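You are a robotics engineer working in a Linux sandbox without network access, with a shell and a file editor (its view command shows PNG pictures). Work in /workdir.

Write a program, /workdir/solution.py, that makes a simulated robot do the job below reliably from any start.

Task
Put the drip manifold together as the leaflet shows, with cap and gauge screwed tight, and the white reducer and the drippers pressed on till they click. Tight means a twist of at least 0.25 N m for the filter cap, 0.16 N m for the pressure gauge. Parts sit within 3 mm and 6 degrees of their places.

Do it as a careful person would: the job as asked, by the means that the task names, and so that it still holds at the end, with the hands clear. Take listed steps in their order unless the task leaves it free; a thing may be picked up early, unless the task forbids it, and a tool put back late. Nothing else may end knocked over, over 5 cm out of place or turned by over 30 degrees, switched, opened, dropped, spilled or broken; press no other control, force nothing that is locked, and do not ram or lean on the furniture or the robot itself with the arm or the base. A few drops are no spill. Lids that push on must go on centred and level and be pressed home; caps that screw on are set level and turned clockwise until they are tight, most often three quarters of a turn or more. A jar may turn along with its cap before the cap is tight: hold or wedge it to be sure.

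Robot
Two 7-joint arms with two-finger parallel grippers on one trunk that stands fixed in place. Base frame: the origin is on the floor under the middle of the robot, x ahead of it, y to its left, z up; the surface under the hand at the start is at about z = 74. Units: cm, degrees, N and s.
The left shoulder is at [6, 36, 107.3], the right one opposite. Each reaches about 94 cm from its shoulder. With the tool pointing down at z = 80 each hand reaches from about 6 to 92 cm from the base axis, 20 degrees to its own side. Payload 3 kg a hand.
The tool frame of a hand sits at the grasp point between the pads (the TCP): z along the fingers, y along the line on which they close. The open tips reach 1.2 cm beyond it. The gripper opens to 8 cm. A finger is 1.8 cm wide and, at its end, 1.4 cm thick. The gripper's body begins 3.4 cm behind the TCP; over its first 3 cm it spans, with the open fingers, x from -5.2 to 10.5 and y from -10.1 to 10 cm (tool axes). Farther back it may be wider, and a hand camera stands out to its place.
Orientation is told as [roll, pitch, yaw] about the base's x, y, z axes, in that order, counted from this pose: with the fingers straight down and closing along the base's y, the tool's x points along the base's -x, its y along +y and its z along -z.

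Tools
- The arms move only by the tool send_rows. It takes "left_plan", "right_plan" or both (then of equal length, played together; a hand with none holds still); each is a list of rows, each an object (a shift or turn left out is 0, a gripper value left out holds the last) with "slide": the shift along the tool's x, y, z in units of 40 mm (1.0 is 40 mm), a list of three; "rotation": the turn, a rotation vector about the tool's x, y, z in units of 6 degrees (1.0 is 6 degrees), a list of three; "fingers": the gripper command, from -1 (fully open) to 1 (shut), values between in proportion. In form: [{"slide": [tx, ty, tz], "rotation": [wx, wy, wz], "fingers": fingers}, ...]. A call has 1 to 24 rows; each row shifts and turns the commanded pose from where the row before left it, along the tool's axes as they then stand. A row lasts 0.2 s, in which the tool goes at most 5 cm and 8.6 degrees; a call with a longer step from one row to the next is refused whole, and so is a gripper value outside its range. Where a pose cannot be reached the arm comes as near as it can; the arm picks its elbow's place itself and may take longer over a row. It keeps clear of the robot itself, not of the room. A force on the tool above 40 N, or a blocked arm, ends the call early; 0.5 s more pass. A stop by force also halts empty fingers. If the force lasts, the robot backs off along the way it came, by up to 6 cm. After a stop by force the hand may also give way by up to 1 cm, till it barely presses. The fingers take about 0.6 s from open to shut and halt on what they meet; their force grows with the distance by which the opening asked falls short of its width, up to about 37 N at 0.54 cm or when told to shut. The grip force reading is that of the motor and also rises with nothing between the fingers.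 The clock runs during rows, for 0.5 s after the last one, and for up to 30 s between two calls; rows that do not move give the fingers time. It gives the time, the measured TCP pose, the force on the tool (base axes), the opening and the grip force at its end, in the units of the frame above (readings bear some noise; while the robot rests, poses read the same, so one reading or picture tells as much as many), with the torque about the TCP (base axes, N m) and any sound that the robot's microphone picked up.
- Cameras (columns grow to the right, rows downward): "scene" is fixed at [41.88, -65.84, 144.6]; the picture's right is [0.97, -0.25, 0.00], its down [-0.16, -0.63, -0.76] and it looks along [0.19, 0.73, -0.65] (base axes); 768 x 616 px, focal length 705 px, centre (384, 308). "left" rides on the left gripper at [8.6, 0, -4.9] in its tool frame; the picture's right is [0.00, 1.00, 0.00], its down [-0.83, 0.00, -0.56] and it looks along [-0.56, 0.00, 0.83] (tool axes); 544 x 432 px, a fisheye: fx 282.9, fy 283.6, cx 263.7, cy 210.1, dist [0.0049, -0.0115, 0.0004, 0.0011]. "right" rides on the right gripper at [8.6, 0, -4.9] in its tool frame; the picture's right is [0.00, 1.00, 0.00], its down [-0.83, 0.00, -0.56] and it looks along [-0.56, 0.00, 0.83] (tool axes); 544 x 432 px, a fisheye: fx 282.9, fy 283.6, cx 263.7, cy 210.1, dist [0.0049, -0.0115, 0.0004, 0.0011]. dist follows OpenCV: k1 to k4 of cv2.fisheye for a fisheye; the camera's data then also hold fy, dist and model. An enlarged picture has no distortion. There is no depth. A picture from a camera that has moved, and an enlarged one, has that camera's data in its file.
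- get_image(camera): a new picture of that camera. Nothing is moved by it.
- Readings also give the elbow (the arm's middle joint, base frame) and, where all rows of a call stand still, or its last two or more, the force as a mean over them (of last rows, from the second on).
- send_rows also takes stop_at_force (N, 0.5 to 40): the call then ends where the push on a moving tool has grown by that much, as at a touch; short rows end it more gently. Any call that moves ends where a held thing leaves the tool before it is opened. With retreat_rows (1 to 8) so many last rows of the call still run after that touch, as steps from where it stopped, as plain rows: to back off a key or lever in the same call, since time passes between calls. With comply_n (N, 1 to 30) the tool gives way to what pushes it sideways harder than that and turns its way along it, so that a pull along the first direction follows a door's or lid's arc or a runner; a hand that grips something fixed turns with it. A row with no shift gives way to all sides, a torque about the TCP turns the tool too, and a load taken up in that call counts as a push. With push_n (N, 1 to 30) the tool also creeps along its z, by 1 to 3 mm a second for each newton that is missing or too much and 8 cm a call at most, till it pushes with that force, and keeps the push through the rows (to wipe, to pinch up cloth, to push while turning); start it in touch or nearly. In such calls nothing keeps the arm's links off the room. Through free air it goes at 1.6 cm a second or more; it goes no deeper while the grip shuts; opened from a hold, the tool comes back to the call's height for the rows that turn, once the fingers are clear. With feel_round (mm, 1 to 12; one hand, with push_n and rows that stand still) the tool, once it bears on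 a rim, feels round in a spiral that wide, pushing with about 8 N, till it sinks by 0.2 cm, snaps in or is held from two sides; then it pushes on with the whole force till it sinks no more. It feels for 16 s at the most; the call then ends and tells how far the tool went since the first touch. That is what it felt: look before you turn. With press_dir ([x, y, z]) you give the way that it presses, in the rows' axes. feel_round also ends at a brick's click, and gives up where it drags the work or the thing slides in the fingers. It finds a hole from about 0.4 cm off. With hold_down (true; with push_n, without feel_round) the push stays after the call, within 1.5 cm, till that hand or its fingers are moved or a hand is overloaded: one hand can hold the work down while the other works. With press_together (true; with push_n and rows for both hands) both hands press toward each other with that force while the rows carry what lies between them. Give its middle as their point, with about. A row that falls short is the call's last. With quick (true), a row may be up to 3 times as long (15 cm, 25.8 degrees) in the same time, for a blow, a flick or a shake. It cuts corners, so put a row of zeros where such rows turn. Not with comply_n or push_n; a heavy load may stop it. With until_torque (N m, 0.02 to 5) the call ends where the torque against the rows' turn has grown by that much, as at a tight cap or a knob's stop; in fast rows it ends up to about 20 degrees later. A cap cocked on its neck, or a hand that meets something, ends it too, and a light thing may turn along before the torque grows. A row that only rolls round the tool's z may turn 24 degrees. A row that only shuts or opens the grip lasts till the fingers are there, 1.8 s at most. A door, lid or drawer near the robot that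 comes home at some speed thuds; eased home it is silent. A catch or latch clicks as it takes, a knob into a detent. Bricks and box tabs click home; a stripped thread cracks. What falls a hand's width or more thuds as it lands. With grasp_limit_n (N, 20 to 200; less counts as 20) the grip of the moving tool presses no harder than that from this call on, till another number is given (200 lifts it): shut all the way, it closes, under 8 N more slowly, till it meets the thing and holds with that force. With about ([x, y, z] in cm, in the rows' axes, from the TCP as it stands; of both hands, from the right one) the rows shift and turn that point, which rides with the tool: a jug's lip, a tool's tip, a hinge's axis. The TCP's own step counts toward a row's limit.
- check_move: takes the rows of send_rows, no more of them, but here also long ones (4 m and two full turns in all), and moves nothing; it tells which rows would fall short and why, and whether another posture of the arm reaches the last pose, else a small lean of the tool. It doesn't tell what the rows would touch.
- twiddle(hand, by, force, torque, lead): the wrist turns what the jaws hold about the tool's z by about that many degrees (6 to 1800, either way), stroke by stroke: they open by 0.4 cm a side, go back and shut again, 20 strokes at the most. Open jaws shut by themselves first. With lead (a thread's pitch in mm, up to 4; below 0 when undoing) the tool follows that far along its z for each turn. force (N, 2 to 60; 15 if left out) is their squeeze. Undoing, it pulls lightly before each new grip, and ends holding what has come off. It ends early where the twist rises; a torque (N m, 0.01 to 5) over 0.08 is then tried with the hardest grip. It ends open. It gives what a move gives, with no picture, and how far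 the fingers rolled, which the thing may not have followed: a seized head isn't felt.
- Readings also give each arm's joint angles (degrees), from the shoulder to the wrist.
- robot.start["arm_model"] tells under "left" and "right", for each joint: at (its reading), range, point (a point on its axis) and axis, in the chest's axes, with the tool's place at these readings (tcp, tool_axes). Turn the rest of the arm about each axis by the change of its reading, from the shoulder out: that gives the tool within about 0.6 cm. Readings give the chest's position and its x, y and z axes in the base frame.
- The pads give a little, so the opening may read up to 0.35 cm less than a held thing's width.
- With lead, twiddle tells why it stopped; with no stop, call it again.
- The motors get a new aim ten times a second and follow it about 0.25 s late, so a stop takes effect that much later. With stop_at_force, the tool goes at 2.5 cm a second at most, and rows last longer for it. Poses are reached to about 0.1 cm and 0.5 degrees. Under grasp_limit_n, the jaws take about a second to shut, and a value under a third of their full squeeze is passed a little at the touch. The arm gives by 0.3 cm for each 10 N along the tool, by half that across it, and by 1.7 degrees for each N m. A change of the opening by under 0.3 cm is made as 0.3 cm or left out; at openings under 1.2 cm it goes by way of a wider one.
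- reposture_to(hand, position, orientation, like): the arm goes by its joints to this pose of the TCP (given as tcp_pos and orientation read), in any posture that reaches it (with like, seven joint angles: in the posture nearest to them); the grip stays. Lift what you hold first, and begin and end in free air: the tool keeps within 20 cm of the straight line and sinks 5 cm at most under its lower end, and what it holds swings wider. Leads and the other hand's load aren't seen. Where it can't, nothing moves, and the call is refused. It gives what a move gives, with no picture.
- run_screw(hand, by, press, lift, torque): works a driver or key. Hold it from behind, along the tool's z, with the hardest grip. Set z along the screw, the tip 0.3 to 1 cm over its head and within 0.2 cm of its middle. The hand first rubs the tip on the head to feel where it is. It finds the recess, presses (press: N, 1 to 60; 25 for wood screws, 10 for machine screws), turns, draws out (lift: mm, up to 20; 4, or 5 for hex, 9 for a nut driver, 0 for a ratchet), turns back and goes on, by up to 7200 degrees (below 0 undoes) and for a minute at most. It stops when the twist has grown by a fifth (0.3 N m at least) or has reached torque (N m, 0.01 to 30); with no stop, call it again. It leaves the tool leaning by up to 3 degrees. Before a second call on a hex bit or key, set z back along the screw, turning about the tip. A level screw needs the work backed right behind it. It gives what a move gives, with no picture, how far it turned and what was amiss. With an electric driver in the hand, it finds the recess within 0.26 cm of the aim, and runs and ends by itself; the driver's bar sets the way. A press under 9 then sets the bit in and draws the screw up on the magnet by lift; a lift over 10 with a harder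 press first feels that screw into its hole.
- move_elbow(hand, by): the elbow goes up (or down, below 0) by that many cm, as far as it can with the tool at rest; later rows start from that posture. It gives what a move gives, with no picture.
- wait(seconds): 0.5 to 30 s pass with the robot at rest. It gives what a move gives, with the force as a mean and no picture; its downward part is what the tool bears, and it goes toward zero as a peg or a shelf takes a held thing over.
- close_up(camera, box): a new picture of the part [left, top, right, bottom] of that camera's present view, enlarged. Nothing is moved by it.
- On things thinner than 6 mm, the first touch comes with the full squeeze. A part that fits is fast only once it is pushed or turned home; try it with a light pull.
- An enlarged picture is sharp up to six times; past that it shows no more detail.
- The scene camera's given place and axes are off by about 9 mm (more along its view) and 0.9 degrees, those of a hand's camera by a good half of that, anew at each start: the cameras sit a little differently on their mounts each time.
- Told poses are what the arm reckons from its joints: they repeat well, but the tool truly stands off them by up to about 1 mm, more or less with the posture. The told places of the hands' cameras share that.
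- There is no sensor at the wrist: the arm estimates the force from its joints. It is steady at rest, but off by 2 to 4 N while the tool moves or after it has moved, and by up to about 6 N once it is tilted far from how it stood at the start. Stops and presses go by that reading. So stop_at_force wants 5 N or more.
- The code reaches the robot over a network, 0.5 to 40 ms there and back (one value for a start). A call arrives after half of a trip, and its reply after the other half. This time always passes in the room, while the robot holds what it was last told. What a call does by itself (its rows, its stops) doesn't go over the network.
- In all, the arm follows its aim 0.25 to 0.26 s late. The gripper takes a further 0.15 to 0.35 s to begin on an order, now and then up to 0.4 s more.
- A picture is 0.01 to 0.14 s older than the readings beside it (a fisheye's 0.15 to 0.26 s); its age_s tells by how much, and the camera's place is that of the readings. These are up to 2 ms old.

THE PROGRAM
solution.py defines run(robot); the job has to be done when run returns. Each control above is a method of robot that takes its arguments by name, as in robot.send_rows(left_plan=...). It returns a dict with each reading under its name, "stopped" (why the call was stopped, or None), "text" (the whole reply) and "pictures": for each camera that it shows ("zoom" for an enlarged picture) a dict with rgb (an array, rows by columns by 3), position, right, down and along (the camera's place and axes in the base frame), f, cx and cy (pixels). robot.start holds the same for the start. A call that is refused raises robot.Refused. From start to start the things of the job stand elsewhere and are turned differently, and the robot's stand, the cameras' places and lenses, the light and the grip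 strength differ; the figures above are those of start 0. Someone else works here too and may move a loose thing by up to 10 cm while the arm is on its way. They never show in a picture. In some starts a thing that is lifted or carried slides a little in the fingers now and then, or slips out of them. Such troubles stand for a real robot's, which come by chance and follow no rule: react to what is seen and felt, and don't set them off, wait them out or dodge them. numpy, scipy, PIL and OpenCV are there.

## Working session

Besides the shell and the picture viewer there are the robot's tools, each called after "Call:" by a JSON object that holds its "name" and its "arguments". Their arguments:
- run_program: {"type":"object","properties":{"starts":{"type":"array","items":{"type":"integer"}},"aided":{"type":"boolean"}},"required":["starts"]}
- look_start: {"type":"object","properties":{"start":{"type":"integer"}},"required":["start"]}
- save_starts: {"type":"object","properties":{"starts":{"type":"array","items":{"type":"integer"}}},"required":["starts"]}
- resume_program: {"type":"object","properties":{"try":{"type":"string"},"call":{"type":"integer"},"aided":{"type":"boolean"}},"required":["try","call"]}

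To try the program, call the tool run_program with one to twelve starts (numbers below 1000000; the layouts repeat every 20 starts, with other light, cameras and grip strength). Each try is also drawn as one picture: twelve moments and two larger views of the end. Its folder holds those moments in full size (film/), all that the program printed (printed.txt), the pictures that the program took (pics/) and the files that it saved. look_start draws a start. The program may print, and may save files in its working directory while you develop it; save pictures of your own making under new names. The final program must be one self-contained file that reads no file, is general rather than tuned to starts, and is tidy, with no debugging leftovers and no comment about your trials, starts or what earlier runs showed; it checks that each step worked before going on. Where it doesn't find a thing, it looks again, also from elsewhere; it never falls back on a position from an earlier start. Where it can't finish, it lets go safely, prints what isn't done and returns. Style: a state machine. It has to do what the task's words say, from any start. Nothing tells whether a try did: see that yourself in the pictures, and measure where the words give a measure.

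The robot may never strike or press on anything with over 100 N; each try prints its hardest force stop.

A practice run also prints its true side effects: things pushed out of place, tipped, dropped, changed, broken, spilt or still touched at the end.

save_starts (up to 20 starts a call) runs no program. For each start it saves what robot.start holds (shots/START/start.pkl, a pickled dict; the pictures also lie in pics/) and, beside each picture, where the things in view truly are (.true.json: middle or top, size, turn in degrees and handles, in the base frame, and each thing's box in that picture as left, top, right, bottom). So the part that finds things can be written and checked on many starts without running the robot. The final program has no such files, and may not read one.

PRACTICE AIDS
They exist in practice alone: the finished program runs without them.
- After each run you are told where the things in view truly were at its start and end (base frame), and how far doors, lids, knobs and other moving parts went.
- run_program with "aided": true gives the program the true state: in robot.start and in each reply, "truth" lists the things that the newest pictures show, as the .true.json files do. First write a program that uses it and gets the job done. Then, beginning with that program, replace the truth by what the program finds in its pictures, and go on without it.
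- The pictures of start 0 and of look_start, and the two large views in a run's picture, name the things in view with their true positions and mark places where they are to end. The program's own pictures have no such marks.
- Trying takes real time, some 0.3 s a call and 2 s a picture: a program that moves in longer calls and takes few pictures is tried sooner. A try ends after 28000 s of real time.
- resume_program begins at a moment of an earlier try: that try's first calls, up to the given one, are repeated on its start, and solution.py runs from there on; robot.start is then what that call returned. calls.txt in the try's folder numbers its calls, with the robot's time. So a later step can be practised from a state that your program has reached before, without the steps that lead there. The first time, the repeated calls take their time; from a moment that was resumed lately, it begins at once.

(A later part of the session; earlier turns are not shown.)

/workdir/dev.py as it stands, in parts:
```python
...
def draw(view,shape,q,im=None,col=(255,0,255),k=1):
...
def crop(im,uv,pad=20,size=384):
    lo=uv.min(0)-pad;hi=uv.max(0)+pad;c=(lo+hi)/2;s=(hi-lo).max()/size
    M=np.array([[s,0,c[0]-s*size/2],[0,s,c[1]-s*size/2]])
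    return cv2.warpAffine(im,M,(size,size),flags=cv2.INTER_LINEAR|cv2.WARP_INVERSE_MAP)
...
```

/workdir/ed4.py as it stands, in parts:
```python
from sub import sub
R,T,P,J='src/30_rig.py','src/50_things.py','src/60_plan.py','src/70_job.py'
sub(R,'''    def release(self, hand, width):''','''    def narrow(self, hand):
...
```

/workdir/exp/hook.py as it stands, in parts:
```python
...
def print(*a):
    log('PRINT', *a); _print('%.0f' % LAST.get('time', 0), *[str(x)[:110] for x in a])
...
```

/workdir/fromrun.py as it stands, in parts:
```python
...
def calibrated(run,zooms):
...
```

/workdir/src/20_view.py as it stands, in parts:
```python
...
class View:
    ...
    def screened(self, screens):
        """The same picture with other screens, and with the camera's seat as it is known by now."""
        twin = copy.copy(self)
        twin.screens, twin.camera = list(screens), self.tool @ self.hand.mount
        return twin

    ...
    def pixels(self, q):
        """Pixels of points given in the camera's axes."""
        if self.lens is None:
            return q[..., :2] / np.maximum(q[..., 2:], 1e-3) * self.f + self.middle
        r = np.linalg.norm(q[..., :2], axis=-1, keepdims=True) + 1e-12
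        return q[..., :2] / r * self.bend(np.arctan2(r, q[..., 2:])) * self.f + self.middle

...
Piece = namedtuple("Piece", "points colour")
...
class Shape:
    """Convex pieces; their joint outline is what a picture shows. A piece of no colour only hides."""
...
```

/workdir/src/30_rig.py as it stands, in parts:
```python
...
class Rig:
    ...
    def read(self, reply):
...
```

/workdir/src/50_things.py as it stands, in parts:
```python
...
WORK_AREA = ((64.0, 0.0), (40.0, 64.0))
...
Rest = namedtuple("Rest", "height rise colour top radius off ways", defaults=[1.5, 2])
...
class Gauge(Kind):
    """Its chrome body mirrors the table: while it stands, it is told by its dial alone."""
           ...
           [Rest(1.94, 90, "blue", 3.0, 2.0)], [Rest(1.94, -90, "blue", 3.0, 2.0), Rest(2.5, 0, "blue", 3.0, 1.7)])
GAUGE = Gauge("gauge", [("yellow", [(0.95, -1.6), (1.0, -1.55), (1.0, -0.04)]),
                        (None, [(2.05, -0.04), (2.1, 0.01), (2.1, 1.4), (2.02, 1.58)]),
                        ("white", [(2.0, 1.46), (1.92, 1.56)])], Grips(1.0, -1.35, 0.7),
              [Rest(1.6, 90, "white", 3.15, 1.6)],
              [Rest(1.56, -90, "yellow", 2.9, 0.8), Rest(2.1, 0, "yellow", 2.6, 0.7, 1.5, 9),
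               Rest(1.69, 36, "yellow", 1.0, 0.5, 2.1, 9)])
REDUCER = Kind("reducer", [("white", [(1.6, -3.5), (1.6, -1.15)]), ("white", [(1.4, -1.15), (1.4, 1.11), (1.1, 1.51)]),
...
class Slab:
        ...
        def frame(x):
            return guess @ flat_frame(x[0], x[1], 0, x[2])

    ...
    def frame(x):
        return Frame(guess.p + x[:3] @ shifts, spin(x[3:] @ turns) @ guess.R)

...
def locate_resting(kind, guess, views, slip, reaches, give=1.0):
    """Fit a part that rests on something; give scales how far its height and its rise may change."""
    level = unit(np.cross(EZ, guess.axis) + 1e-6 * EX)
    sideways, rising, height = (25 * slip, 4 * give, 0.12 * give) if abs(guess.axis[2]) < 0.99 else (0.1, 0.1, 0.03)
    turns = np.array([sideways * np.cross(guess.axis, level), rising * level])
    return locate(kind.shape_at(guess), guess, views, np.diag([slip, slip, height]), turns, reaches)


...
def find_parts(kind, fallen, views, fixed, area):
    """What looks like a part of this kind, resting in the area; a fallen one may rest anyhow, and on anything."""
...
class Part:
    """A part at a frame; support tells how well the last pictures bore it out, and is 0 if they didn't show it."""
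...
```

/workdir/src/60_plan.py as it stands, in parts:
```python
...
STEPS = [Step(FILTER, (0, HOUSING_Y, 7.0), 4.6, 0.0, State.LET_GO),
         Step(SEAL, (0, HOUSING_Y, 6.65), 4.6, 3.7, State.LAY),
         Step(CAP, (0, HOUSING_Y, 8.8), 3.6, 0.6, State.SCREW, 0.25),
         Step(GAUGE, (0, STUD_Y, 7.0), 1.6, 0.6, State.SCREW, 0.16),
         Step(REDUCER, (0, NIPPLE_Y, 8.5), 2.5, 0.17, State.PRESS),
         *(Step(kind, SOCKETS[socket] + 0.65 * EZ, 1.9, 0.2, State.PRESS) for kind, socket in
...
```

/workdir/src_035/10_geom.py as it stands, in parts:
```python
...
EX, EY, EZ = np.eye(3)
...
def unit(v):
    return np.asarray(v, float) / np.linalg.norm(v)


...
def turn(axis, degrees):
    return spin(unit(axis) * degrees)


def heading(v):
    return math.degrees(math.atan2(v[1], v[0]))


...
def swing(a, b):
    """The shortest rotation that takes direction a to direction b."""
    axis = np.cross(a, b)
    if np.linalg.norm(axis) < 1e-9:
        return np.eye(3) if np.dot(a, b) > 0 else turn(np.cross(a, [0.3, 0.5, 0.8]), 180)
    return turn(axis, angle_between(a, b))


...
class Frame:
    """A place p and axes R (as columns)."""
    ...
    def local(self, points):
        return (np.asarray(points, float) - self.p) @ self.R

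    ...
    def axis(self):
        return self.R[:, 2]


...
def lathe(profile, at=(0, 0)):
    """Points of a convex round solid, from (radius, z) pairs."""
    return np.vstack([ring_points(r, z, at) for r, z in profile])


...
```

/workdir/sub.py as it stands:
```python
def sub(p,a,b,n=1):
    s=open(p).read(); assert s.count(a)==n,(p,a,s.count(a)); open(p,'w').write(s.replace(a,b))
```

View /workdir/v/a.png

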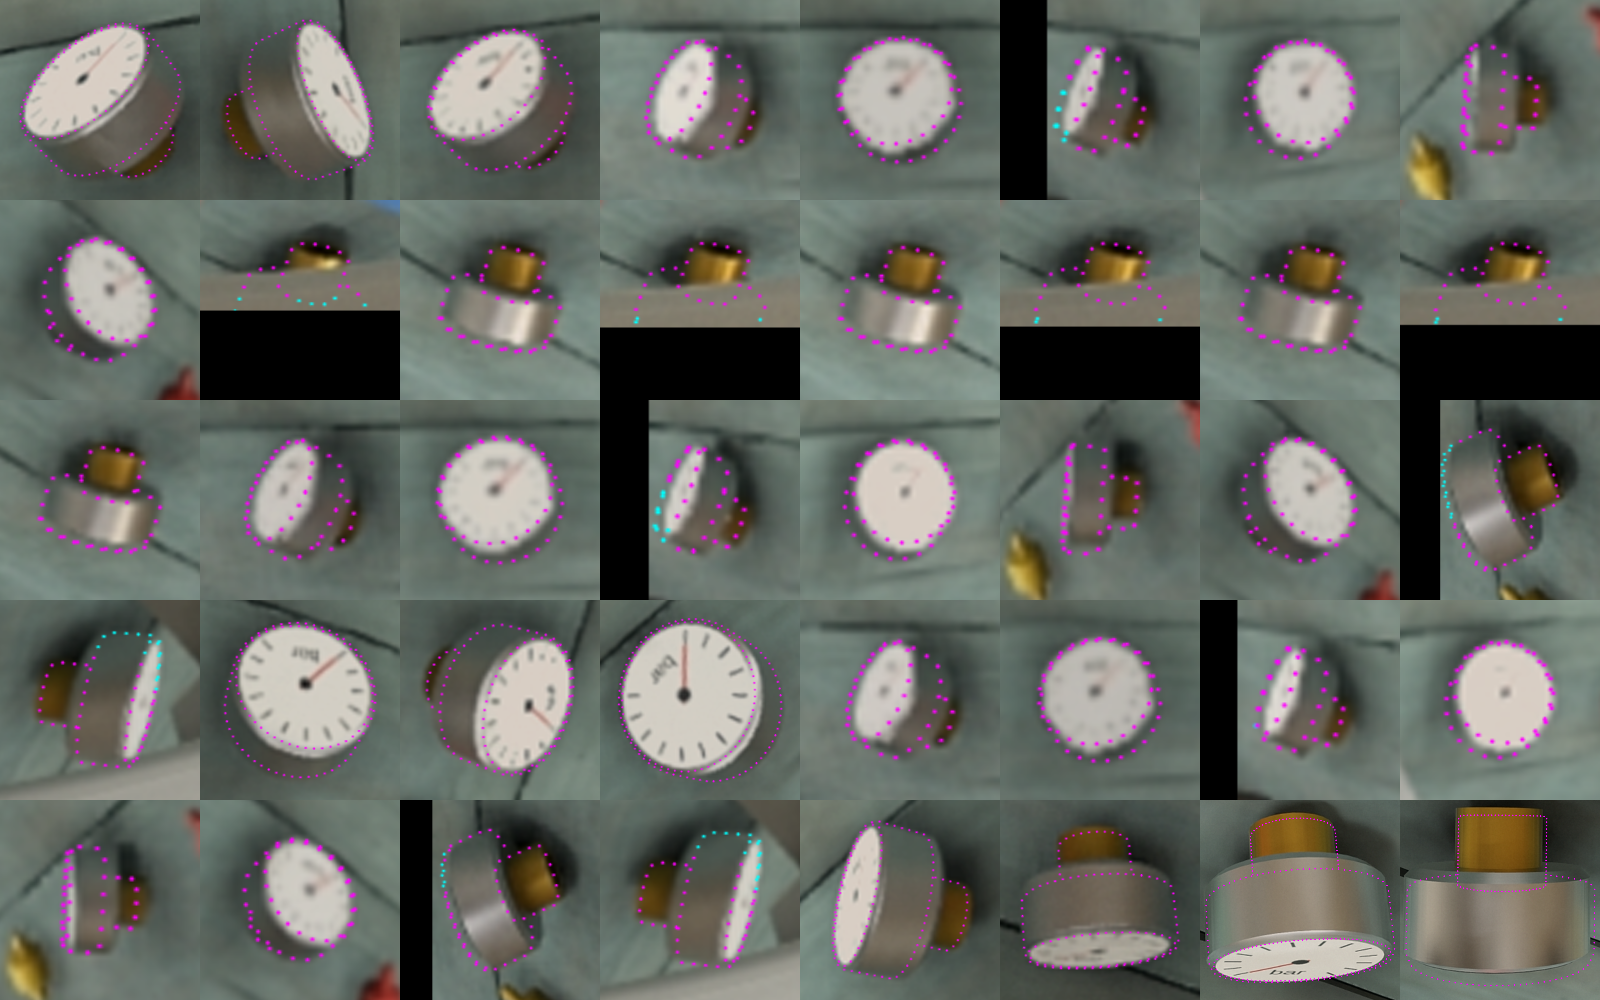

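```bash
cd /workdir && export OMP_NUM_THREADS=1 && cat > t42.py <<'E'
from fromrun import *
H,raw,view,b,V=calibrated('037_start405',{'left':(15,18,21),'right':(26,29,32)})
for st in STEPS[:3]: b.fitted.append(Part(st.kind,Frame(b.manifold(st.place))))
fixed=b.fixed()
W={k[0]:view(k).screened(view(k).screens+fixed) for k in raw if k[0]>=178}
P=GAUGE.shape.pieces
shapes={'shaded':GAUGE.shaded,'dial+any':Shape([P[0],Piece(P[1].points,'any'),P[2]]),'dial':GAUGE.shape}
g0=Frame((64.17,-11.07,75.69),swing(EZ,unit((-0.721,-0.372,0.585))))
tiles=[]
for ks in ((178,),(180,),(182,),(260,),(262,),(265,),(295,),(299,),(300,),(302,),(178,180,182),(260,262,265,295),(187,188,191,194)):
    out=[]
    for n,sh in shapes.items():
        GAUGE.shape_at=lambda f:sh
        s,g=locate_resting(GAUGE,g0,[W[k] for k in ks],0.6,(0.6,0.4,0.3,0.2,0.15))
        out.append('%s %.2f %s y%.0f r%.0f'%(n,s,np.round(g.p,2),heading(g.axis),math.degrees(math.asin(g.axis[2]))))
        if n=='dial+any' and len(ks)==1:
            v=W[ks[0]]; q=v.camera.local(g(sh.points)); im=draw(v,sh,q,k=3); tiles.append(crop(im,(v.pixels(q)+.5)*3,25,320))
    print(ks,' | '.join(out))
n=5; tiles=tiles[:40]; tiles+= [np.zeros_like(tiles[0])]*(-len(tiles)%n)
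cv2.imwrite('v/a.png',np.vstack([np.hstack(tiles[i:i+n]) for i in range(0,len(tiles),n)])[:,:,::-1])
E
time python3 t42.py
```

```text
left 18 [79.051 -8.76  73.98 ] 0.009484310290293934
right 18 [79.038 -8.864 73.981] 0.000932290898986701
(178,) shaded 0.88 [ 64.24 -11.01  75.67] y-153 r41 | dial+any 0.81 [ 64.22 -11.01  75.73] y-153 r40 | dial 0.97 [ 64.14 -11.08  75.71] y-152 r35
(180,) shaded 0.83 [ 64.28 -11.04  75.69] y-151 r42 | dial+any 0.69 [ 64.17 -11.08  75.71] y-154 r36 | dial 0.88 [ 64.15 -11.09  75.7 ] y-153 r36
(182,) shaded 0.93 [ 64.2  -11.04  75.71] y-153 r39 | dial+any 0.88 [ 64.2  -11.04  75.7 ] y-154 r39 | dial 0.98 [ 64.17 -11.07  75.7 ] y-153 r38
(260,) shaded 0.60 [ 64.04 -11.07  75.59] y180 r29 | dial+any 0.90 [ 64.24 -11.04  75.66] y-153 r41 | dial 1.00 [ 64.19 -11.05  75.68] y-152 r41
(262,) shaded 0.96 [ 64.27 -11.07  75.69] y-149 r39 | dial+any 0.90 [ 64.27 -11.08  75.7 ] y-152 r40 | dial 0.96 [ 64.23 -11.08  75.73] y-153 r40
(265,) shaded 0.68 [ 64.29 -10.99  75.62] y-153 r38 | dial+any 0.79 [ 64.26 -10.99  75.6 ] y-150 r41 | dial 0.87 [ 64.19 -11.02  75.67] y-149 r42
(295,) shaded 0.97 [ 64.26 -11.03  75.68] y-156 r41 | dial+any 0.75 [ 64.17 -11.1   75.72] y-152 r36 | dial 0.86 [ 64.15 -11.13  75.7 ] y-152 r36
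(299,) shaded 0.90 [ 64.25 -10.97  75.68] y-152 r42 | dial+any 0.66 [ 64.15 -11.04  75.72] y-152 r36 | dial 0.82 [ 64.1  -11.02  75.7 ] y-153 r36
(300,) shaded 0.84 [ 64.23 -10.98  75.59] y-152 r42 | dial+any 0.79 [ 64.3  -10.96  75.94] y-153 r39 | dial 0.72 [ 64.07 -11.04  75.65] y-153 r36
(302,) shaded 0.65 [ 64.16 -10.98  75.55] y-152 r38 | dial+any 0.65 [ 64.16 -10.98  75.55] y-152 r38 | dial 0.66 [ 64.07 -10.99  75.45] y-153 r41
(178, 180, 182) shaded 0.88 [ 64.24 -11.03  75.59] y-152 r42 | dial+any 0.81 [ 64.22 -11.03  75.64] y-153 r40 | dial 0.90 [ 64.15 -11.09  75.7 ] y-153 r36
(260, 262, 265, 295) shaded 0.88 [ 64.26 -11.04  75.63] y-154 r42 | dial+any 0.86 [ 64.25 -11.04  75.65] y-154 r41 | dial 0.86 [ 64.21 -11.06  75.71] y-152 r41
(187, 188, 191, 194) shaded 0.85 [ 64.24 -10.9   75.6 ] y-150 r37 | dial+any 0.88 [ 64.25 -10.91  75.6 ] y-151 r39 | dial 0.97 [ 64.24 -10.93  75.65] y-150 r39
real	0m9.815s
user	0m8.984s
sys	0m0.671s
```

View /workdir/v/a.png

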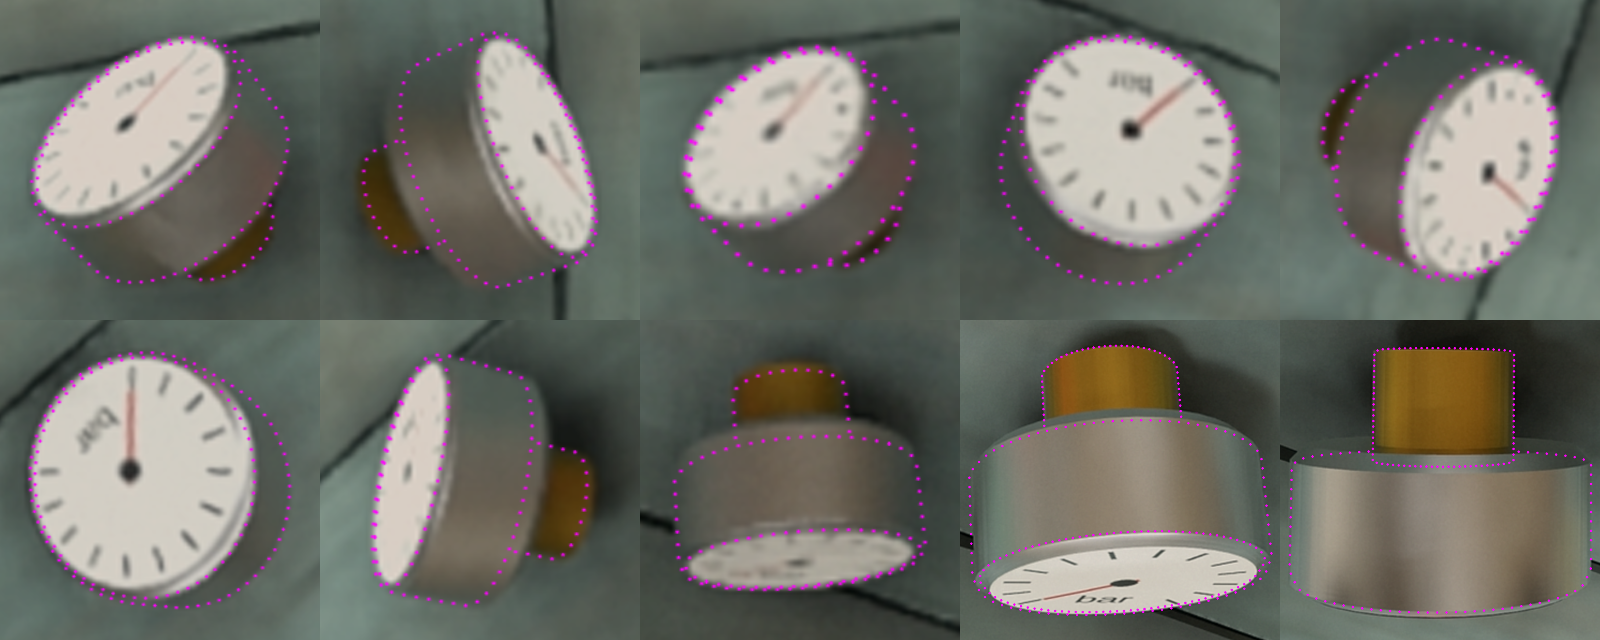

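```bash
cd /workdir && export OMP_NUM_THREADS=1 && python3 - <<'E'
from sub import sub
T='src/50_things.py'
sub(T,'''GAUGE = Gauge("gauge", [("yellow", [(0.95, -1.6), (1.0, -1.55), (1.0, -0.04)]),
                        (None, [(2.05, -0.04), (2.1, 0.01), (2.1, 1.4), (2.02, 1.58)]),''','''GAUGE = Gauge("gauge", [("yellow", [(0.95, -1.6), (1.0, -1.55), (1.0, -0.2)]),
                        (None, [(1.85, -0.2), (2.1, 0.02), (2.1, 1.4), (2.02, 1.58)]),''')
sub(T,'''               Rest(1.69, 36, "yellow", 1.0, 0.5, 2.1, 9)])''','''               Rest(1.67, 41, "yellow", 1.0, 0.5, 2.1, 9), Rest(1.67, 41, "white", 2.7, 1.1, 1.8, 9)])''')
E
python3 t42.py; cat > t43.py <<'E'
from fromrun import *
import time
H,raw,view,b,V=calibrated('037_start405',{'left':(15,18,21),'right':(26,29,32)})
for st in STEPS[:3]: b.fitted.append(Part(st.kind,Frame(b.manifold(st.place))))
fixed=b.fixed()
W={k[0]:view(k).screened(view(k).screens+fixed) for k in raw if k[0]>=178 and not raw[k][2]}
P=GAUGE.shape.pieces
shapes={'shaded':GAUGE.shaded,'dial+any':Shape([P[0],Piece(P[1].points,'any'),P[2]]),'dial':GAUGE.shape}
sets=[([k for k in W if a<=k<=z],WORK_AREA) for a,z in ((187,194),(238,245),(270,277),(331,338))]
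sets+=[([k],((64,-11),(14,14))) for k in (178,180,182,260,262,265,295,299)]+[([k],((50,-5),(14,14))) for k in (316,)]
sets+=[([k],((82,18),(14,14))) for k in (198,200,252,284)]+[([k],((82,-15),(18,18))) for k in (249,257,342)]
for ks,area in sets:
    print(ks)
    for n,sh in shapes.items():
        GAUGE.shape_at=lambda f:Shape(P[-1:]) if f.axis[2]>0.9 else sh
        t=time.time(); ps=find_parts(GAUGE,True,[W[k] for k in ks],fixed,area); ps.sort(key=lambda p:-p.support)
        print('   %-8s %.0fs'%(n,time.time()-t),' | '.join('%.2f %s y%.0f r%.0f'%(p.support,np.round(p.frame.p,1),heading(p.frame.axis),math.degrees(math.asin(p.frame.axis[2]))) for p in ps[:4]), len(ps), 'far:', ['%.2f'%p.support for p in ps if min(np.linalg.norm(p.frame.p[:2]-c) for c in ((64.2,-11),(47.4,-5.5),(50,-5)))>4])
E
time python3 t43.py
```

```text
left 18 [79.051 -8.76  73.98 ] 0.009484310290293934
right 18 [79.038 -8.864 73.981] 0.000932290898986701
(178,) shaded 0.88 [ 64.24 -11.01  75.67] y-153 r41 | dial+any 0.80 [ 64.22 -11.01  75.73] y-154 r40 | dial 0.95 [ 64.14 -11.09  75.71] y-152 r35
(180,) shaded 0.83 [ 64.28 -11.04  75.7 ] y-151 r41 | dial+any 0.69 [ 64.17 -11.08  75.71] y-154 r36 | dial 0.86 [ 64.15 -11.09  75.7 ] y-153 r36
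(182,) shaded 0.93 [ 64.21 -11.05  75.71] y-154 r39 | dial+any 0.84 [ 64.2  -11.05  75.7 ] y-155 r39 | dial 0.98 [ 64.17 -11.07  75.7 ] y-153 r38
(260,) shaded 0.68 [ 64.03 -11.08  75.59] y180 r29 | dial+any 0.90 [ 64.24 -11.04  75.66] y-153 r41 | dial 1.00 [ 64.19 -11.05  75.68] y-152 r41
(262,) shaded 0.95 [ 64.27 -11.07  75.69] y-149 r39 | dial+any 0.90 [ 64.27 -11.08  75.7 ] y-152 r40 | dial 0.94 [ 64.23 -11.09  75.73] y-153 r41
(265,) shaded 0.65 [ 64.29 -10.98  75.62] y-153 r38 | dial+any 0.79 [ 64.26 -10.99  75.61] y-150 r41 | dial 0.87 [ 64.19 -11.02  75.67] y-149 r42
(295,) shaded 1.00 [ 64.24 -11.02  75.7 ] y-155 r40 | dial+any 0.78 [ 64.18 -11.08  75.73] y-152 r37 | dial 0.86 [ 64.15 -11.13  75.7 ] y-152 r36
(299,) shaded 0.89 [ 64.24 -10.98  75.7 ] y-152 r41 | dial+any 0.68 [ 64.17 -11.03  75.74] y-152 r37 | dial 0.84 [ 64.1  -11.01  75.7 ] y-153 r36
(300,) shaded 0.87 [ 64.24 -10.98  75.67] y-152 r41 | dial+any 0.79 [ 64.28 -10.97  75.89] y-153 r38 | dial 0.72 [ 64.09 -11.05  75.67] y-153 r36
(302,) shaded 0.86 [ 64.2  -10.96  75.55] y-152 r36 | dial+any 0.86 [ 64.2  -10.96  75.55] y-152 r36 | dial 1.00 [ 64.16 -10.96  75.59] y-152 r39
(178, 180, 182) shaded 0.88 [ 64.24 -11.02  75.61] y-152 r42 | dial+any 0.80 [ 64.22 -11.03  75.65] y-153 r40 | dial 0.88 [ 64.15 -11.1   75.69] y-153 r36
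(260, 262, 265, 295) shaded 0.87 [ 64.26 -11.04  75.65] y-153 r41 | dial+any 0.85 [ 64.24 -11.04  75.67] y-153 r41 | dial 0.86 [ 64.21 -11.06  75.71] y-152 r41
(187, 188, 191, 194) shaded 0.86 [ 64.24 -10.9   75.6 ] y-150 r37 | dial+any 0.88 [ 64.25 -10.91  75.6 ] y-150 r39 | dial 0.97 [ 64.24 -10.93  75.65] y-151 r39
left 18 [79.051 -8.76  73.98 ] 0.009484310290293934
right 18 [79.038 -8.864 73.981] 0.000932290898986701
[187, 188, 190, 191, 193, 194]
   shaded   16s 0.83 [83.1 17.4 75.7] y85 r37 | 0.82 [ 64.2 -10.9  75.6] y-147 r40 | 0.82 [ 64.2 -10.8  75.6] y-141 r38 | 0.82 [83.1 17.4 75.7] y88 r36 11 far: ['0.83', '0.82', '0.78', '0.75', '0.72', '0.69', '0.64']
   dial+any 16s 0.86 [ 64.2 -10.9  75.6] y-150 r40 | 0.84 [ 64.2 -10.8  75.6] y-146 r38 | 0.84 [ 64.3 -10.9  75.6] y-152 r39 | 0.82 [ 64.3 -11.   75.6] y-159 r36 7 far: ['0.67', '0.65', '0.63']
   dial     14s 0.93 [ 64.2 -10.9  75.6] y-150 r40 | 0.93 [ 64.2 -10.8  75.7] y-145 r38 | 0.92 [ 64.2 -11.   75.6] y-152 r40 | 0.86 [ 64.4 -11.2  75.7] y-163 r36 4 far: []
[238, 239, 241, 242, 244, 245]
   shaded   16s 0.83 [ 64.2 -10.9  75.6] y-147 r41 | 0.82 [ 64.2 -10.9  75.6] y-151 r40 | 0.76 [84.7 17.3 75.7] y83 r34 | 0.75 [84.8 17.3 75.6] y89 r38 11 far: ['0.76', '0.75', '0.74', '0.73', '0.72', '0.72', '0.64']
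   dial+any 16s 0.85 [ 64.2 -10.9  75.6] y-150 r40 | 0.85 [ 64.2 -10.8  75.6] y-144 r38 | 0.85 [ 64.3 -11.   75.6] y-156 r38 | 0.84 [ 64.2 -10.9  75.6] y-151 r40 7 far: ['0.65', '0.65', '0.64']
   dial     13s 0.94 [ 64.2 -11.   75.6] y-152 r40 | 0.94 [ 64.2 -10.9  75.6] y-150 r40 | 0.92 [ 64.3 -11.1  75.7] y-158 r38 | 0.86 [ 64.1 -10.8  75.7] y-140 r37 4 far: []
[270, 271, 273, 274, 276, 277]
   shaded   14s 0.86 [84.9 17.3 75.7] y93 r37 | 0.83 [ 64.2 -10.9  75.6] y-150 r40 | 0.82 [ 64.2 -10.9  75.6] y-146 r39 | 0.80 [85.2 17.5 75.6] y140 r39 10 far: ['0.86', '0.80', '0.78', '0.78', '0.76', '0.76', '0.74']
   dial+any 14s 0.85 [ 64.3 -11.   75.6] y-154 r38 | 0.85 [ 64.2 -10.9  75.6] y-148 r39 | 0.85 [ 64.2 -10.9  75.6] y-150 r40 | 0.74 [85.5 18.5 75.6] y-161 r40 11 far: ['0.74', '0.71', '0.67', '0.66', '0.65', '0.65', '0.63']
   dial     12s 0.93 [ 64.2 -10.9  75.6] y-148 r39 | 0.92 [ 64.3 -11.   75.7] y-156 r38 | 0.90 [ 64.2 -10.9  75.6] y-151 r40 | 0.69 [ 63.9 -10.6  75.7] y-121 r39 5 far: ['0.68']
[331, 332, 334, 335, 337, 338]
   shaded   16s 0.84 [47.4 -5.5 75.6] y32 r39 | 0.82 [84.9 17.4 75.6] y88 r38 | 0.81 [47.4 -5.5 75.6] y34 r40 | 0.81 [47.4 -5.5 75.6] y34 r40 14 far: ['0.82', '0.79', '0.74', '0.73', '0.72', '0.68', '0.66', '0.64']
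   dial+any 16s 0.81 [47.5 -5.5 75.6] y33 r36 | 0.81 [47.5 -5.5 75.6] y33 r36 | 0.81 [47.5 -5.5 75.6] y33 r36 | 0.78 [47.5 -5.5 75.6] y35 r35 8 far: ['0.65', '0.65', '0.64', '0.63']
   dial     12s 0.86 [47.5 -5.5 75.6] y33 r35 | 0.85 [47.5 -5.5 75.6] y33 r36 | 0.85 [47.5 -5.5 75.6] y33 r36 | 0.85 [47.5 -5.5 75.6] y36 r34 4 far: []
[178]
   shaded   1s 0.84 [ 64.2 -11.   75.6] y-153 r42 | 0.79 [ 64.2 -11.   75.7] y-152 r41 | 0.78 [ 64.2 -11.   75.6] y-156 r41 3 far: []
   dial+any 1s 0.77 [ 64.2 -11.   75.7] y-153 r40 | 0.77 [ 64.2 -11.   75.7] y-153 r40 | 0.77 [ 64.2 -11.   75.7] y-155 r39 3 far: []
   dial     1s 0.77 [ 64.2 -11.   75.7] y-153 r40 | 0.77 [ 64.2 -11.1  75.7] y-149 r40 | 0.76 [ 64.2 -11.1  75.7] y-155 r40 3 far: []
[180]
   shaded   1s 0.83 [ 64.4 -22.6  75.7] y153 r40 | 0.82 [ 64.3 -11.   75.7] y-151 r42 | 0.79 [ 64.3 -11.   75.7] y-151 r42 | 0.79 [ 64.3 -11.   75.7] y-151 r42 8 far: ['0.83', '0.70', '0.67', '0.66', '0.64']
   dial+any 1s 0.75 [ 64.3 -11.   75.7] y-153 r40 | 0.75 [ 64.3 -11.   75.7] y-152 r40 | 0.74 [ 64.3 -11.   75.7] y-153 r40 | 0.73 [ 64.3 -11.   75.7] y-156 r40 7 far: ['0.67', '0.66', '0.64']
   dial     1s 0.82 [ 64.1 -11.1  75.7] y-153 r36 | 0.82 [ 64.1 -11.1  75.7] y-153 r36 | 0.82 [ 64.1 -11.1  75.7] y-153 r36 | 0.79 [ 64.2 -11.1  75.7] y-154 r36 9 far: ['0.71', '0.71', '0.70', '0.66', '0.64']
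[182]
   shaded   1s 0.86 [ 64.2 -11.   75.7] y-152 r41 | 0.86 [ 64.2 -11.   75.7] y-149 r40 | 0.67 [ 64.3 -11.5  75.7] y144 r41 | 0.67 [ 63.8 -10.9  75.7] y-86 r43 4 far: []
   dial+any 1s 0.84 [ 64.2 -11.   75.7] y-150 r39 | 0.82 [ 64.2 -11.1  75.7] y-155 r39 | 0.80 [ 64.2 -11.1  75.7] y-160 r38 | 0.67 [ 62.4 -12.3  75.6] y43 r40 6 far: []
   dial     1s 0.89 [ 64.2 -11.1  75.7] y-154 r40 | 0.84 [ 64.1 -11.   75.7] y-148 r39 | 0.79 [ 62.4 -12.3  75.7] y42 r40 | 0.79 [ 64.2 -11.1  75.7] y-161 r38 7 far: ['0.64']
[260]
   shaded   1s 0.77 [ 64.3 -11.1  75.6] y-154 r42 | 0.71 [ 63.9 -10.7  75.7] y-108 r41 | 0.66 [ 63.9 -11.3  75.6] y169 r37 | 0.64 [ 63.  -10.5  75.6] y-85 r41 5 far: []
   dial+any 1s 0.85 [ 64.2 -11.1  75.6] y-154 r42 | 0.82 [ 64.2 -11.   75.6] y-151 r41 | 0.76 [ 62.8 -10.6  75.6] y-59 r44 | 0.76 [ 62.9 -10.6  75.6] y-60 r43 4 far: []
   dial     1s 0.96 [ 62.8 -10.7  75.7] y-59 r44 | 0.96 [ 64.2 -11.1  75.7] y-153 r43 | 0.96 [ 62.9 -10.6  75.6] y-61 r43 | 0.90 [ 64.2 -11.   75.6] y-149 r41 5 far: []
[262]
   shaded   1s 0.92 [ 64.3 -11.1  75.7] y-150 r41 | 0.91 [ 64.3 -11.   75.6] y-148 r39 | 0.80 [ 63.7 -10.7  75.6] y-73 r40 3 far: []
   dial+any 1s 0.88 [ 64.3 -11.1  75.7] y-153 r41 | 0.88 [ 64.3 -11.   75.7] y-151 r40 | 0.84 [ 64.3 -11.1  75.7] y-154 r40 3 far: []
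   dial     1s 0.90 [ 64.2 -11.1  75.7] y-154 r41 | 0.86 [ 64.2 -11.2  75.7] y-156 r41 | 0.84 [ 64.2 -11.   75.7] y-152 r40 3 far: []
[265]
   shaded   1s 0.74 [ 64.3 -11.   75.6] y-147 r41 | 0.73 [ 64.2 -11.6  75.7] y137 r39 | 0.72 [ 64.1 -11.7  75.7] y126 r42 | 0.70 [ 63.8 -10.8  75.7] y-92 r38 6 far: []
   dial+any 1s 0.76 [ 64.2 -11.   75.6] y-148 r41 | 0.74 [ 64.3 -11.   75.6] y-151 r41 | 0.73 [ 64.3 -11.1  75.6] y-158 r41 3 far: []
   dial     1s 0.84 [ 64.2 -11.   75.6] y-150 r43 | 0.81 [ 64.2 -11.   75.6] y-147 r42 | 0.76 [ 64.3 -11.2  75.6] y-164 r41 | 0.68 [ 64.7 -21.6  76.1] y-25 r2 4 far: ['0.68']
[295]
   shaded   2s 0.95 [ 64.2 -11.   75.7] y-155 r41 | 0.95 [ 64.2 -11.1  75.7] y-155 r41 | 0.94 [ 64.2 -11.   75.7] y-154 r40 | 0.72 [ 64.4 -10.7  76. ] y-138 r4 6 far: []
   dial+any 2s 0.81 [ 64.2 -11.   75.7] y-154 r40 | 0.79 [ 64.2 -11.1  75.7] y-151 r37 | 0.73 [ 64.3 -11.1  75.7] y-149 r41 | 0.73 [ 64.2 -11.1  75.7] y-152 r37 6 far: []
   dial     1s 0.82 [ 64.2 -11.1  75.7] y-152 r37 | 0.81 [ 64.1 -11.1  75.7] y-152 r37 | 0.80 [ 64.1 -11.1  75.7] y-151 r36 | 0.78 [ 64.1 -11.1  75.7] y-152 r37 4 far: []
[299]
   shaded   1s 0.86 [ 64.2 -11.   75.7] y-152 r41 | 0.85 [ 64.2 -11.   75.7] y-152 r41 2 far: []
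   dial+any 1s 0.74 [ 64.2 -11.   75.7] y-151 r40 | 0.73 [ 64.2 -11.   75.7] y-152 r40 | 0.64 [ 64.5 -10.9  76. ] y-155 r3 3 far: []
   dial     1s 0.80 [ 64.1 -11.   75.7] y-153 r36 | 0.80 [ 64.1 -11.   75.7] y-153 r36 2 far: []
[316]
   shaded   1s 0.88 [46.9 -6.1 75.7] y1 r41 | 0.87 [46.9 -6.1 75.7] y0 r41 | 0.63 [46.5 -6.1 76. ] y2 r3 3 far: []
   dial+any 1s 0.70 [46.9 -6.1 75.7] y2 r40 | 0.69 [46.9 -6.1 75.7] y1 r40 2 far: []
   dial     1s 0.82 [47.  -6.1 75.7] y0 r36 | 0.80 [47.  -6.1 75.7] y0 r36 2 far: []
[198]
   shaded   3s 0.64 [79.2 18.5 75.7] y-86 r42 1 far: ['0.64']
   dial+any 3s  0 far: []
   dial     2s  0 far: []
[200]
   shaded   3s 0.74 [79.3 18.5 75.7] y-89 r42 | 0.70 [79.3 18.5 75.7] y-83 r42 | 0.63 [79.4 18.8 76.1] y-96 r2 3 far: ['0.74', '0.70', '0.63']
   dial+any 3s  0 far: []
   dial     2s  0 far: []
[252]
   shaded   3s  0 far: []
   dial+any 3s  0 far: []
   dial     2s  0 far: []
[284]
   shaded   3s  0 far: []
   dial+any 3s  0 far: []
   dial     2s  0 far: []
[249]
   shaded   3s  0 far: []
   dial+any 3s  0 far: []
   dial     2s  0 far: []
[257]
   shaded   2s 0.96 [ 65.1 -21.4  75.7] y13 r40 | 0.93 [ 64.2 -11.   75.7] y-148 r41 | 0.76 [ 64.6 -11.   75.6] y-163 r36 | 0.70 [ 62.2 -12.4  75.6] y-119 r90 4 far: ['0.96']
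   dial+any 2s 0.96 [ 65.1 -21.4  75.7] y13 r40 | 0.88 [ 64.2 -11.1  75.7] y-151 r38 | 0.86 [ 64.2 -11.1  75.7] y-152 r38 | 0.70 [ 62.2 -12.4  75.6] y-119 r90 5 far: ['0.96']
   dial     2s 0.89 [ 64.1 -11.1  75.7] y-153 r38 | 0.70 [ 62.2 -12.4  75.6] y-119 r90 | 0.66 [ 63.8 -21.4  75.7] y152 r40 3 far: ['0.66']
[342]
   shaded   1s  0 far: []
   dial+any 1s  0 far: []
   dial     1s 0.63 [ 82.7 -19.9  76.1] y44 r7 1 far: ['0.63']
real	4m16.824s
user	4m8.416s
sys	0m2.849s
```

```bash
cd /workdir && export OMP_NUM_THREADS=1 && python3 - <<'E'
s=open('t42.py').read()
s=s.replace("shapes={'shaded':GAUGE.shaded,'dial+any':Shape([P[0],Piece(P[1].points,'any'),P[2]]),'dial':GAUGE.shape}",
"D=lambda r,z:Piece(lathe([(r,z-0.02),(r,z)]),'white')\nshapes={'dial+any':Shape([P[0],Piece(P[1].points,'any'),D(1.87,1.58)]),'d1.8':Shape([P[0],Piece(P[1].points,'any'),D(1.8,1.58)]),'dial':Shape([P[0],P[1],D(1.87,1.58)]),'dial1.8':Shape([P[0],P[1],D(1.8,1.6)])}")
s=s.replace("swing(EZ,unit((-0.721,-0.372,0.585)))","turn(EZ,-152)@turn(EY,49)")
open('t42b.py','w').write(s)
E
python3 t42b.py
```

```text
left 18 [79.051 -8.76  73.98 ] 0.009484310290293934
right 18 [79.038 -8.864 73.981] 0.000932290898986701
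(178,) dial+any 0.84 [ 64.23 -11.01  75.67] y-153 r42 | d1.8 0.75 [ 64.24 -11.01  75.67] y-153 r42 | dial 0.89 [ 64.21 -11.01  75.78] y-155 r43 | dial1.8 0.95 [ 64.18 -11.04  75.81] y-153 r40
(180,) dial+any 0.84 [ 64.26 -11.07  75.77] y-153 r38 | d1.8 0.84 [ 64.28 -11.06  75.77] y-152 r39 | dial 0.98 [ 64.22 -11.09  75.76] y-152 r38 | dial1.8 1.00 [ 64.24 -11.09  75.77] y-152 r39
(182,) dial+any 0.90 [ 64.2  -11.04  75.69] y-153 r41 | d1.8 0.88 [ 64.21 -11.04  75.69] y-153 r42 | dial 1.00 [ 64.15 -11.05  75.71] y-153 r43 | dial1.8 0.92 [ 64.15 -11.07  75.72] y-154 r45
(260,) dial+any 0.85 [ 64.19 -11.01  75.68] y-147 r45 | d1.8 0.66 [ 64.19 -11.01  75.66] y-144 r46 | dial 0.94 [ 64.1  -11.05  75.75] y-145 r46 | dial1.8 0.79 [ 64.04 -10.89  75.77] y-136 r45
(262,) dial+any 0.95 [ 64.27 -11.09  75.68] y-150 r42 | d1.8 0.82 [ 64.28 -11.08  75.68] y-150 r43 | dial 0.98 [ 64.25 -11.14  75.75] y-149 r43 | dial1.8 0.85 [ 64.25 -11.05  75.76] y-146 r43
(265,) dial+any 0.64 [ 64.21 -11.02  75.63] y-152 r46 | d1.8 0.54 [ 64.21 -11.03  75.62] y-154 r48 | dial 0.91 [ 64.03 -11.1   75.81] y-151 r49 | dial1.8 0.83 [ 64.12 -11.34  75.84] y-168 r49
(295,) dial+any 0.98 [ 64.22 -11.02  75.75] y-153 r39 | d1.8 0.97 [ 64.23 -11.01  75.75] y-154 r39 | dial 0.98 [ 64.2  -11.06  75.73] y-153 r39 | dial1.8 0.98 [ 64.2  -11.01  75.75] y-154 r39
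(299,) dial+any 0.85 [ 64.24 -10.98  75.76] y-152 r40 | d1.8 0.85 [ 64.24 -10.97  75.76] y-152 r40 | dial 0.96 [ 64.18 -10.99  75.73] y-153 r38 | dial1.8 0.96 [ 64.2  -10.99  75.74] y-153 r39
(300,) dial+any 0.83 [ 64.26 -10.97  75.76] y-152 r41 | d1.8 0.79 [ 64.25 -10.98  75.74] y-152 r41 | dial 0.82 [ 64.23 -11.    75.86] y-153 r38 | dial1.8 0.78 [ 64.26 -10.98  75.75] y-152 r42
(302,) dial+any 0.78 [ 64.16 -10.98  75.59] y-152 r40 | d1.8 0.78 [ 64.16 -10.98  75.59] y-152 r40 | dial 0.99 [ 64.16 -10.96  75.61] y-152 r41 | dial1.8 0.99 [ 64.16 -10.96  75.61] y-152 r41
(178, 180, 182) dial+any 0.83 [ 64.23 -11.03  75.59] y-152 r43 | d1.8 0.77 [ 64.24 -11.02  75.62] y-152 r42 | dial 0.96 [ 64.19 -11.07  75.73] y-153 r39 | dial1.8 0.90 [ 64.22 -11.07  75.8 ] y-153 r40
(260, 262, 265, 295) dial+any 0.79 [ 64.25 -11.04  75.64] y-152 r43 | d1.8 0.66 [ 64.25 -11.04  75.63] y-151 r44 | dial 0.74 [ 64.24 -11.04  75.73] y-150 r44 | dial1.8 0.61 [ 64.27 -11.02  75.82] y-148 r44
(187, 188, 191, 194) dial+any 0.88 [ 64.24 -10.88  75.54] y-149 r42 | d1.8 0.86 [ 64.23 -10.88  75.55] y-148 r43 | dial 0.97 [ 64.21 -10.88  75.62] y-147 r42 | dial1.8 0.87 [ 64.22 -10.85  75.66] y-146 r43
```

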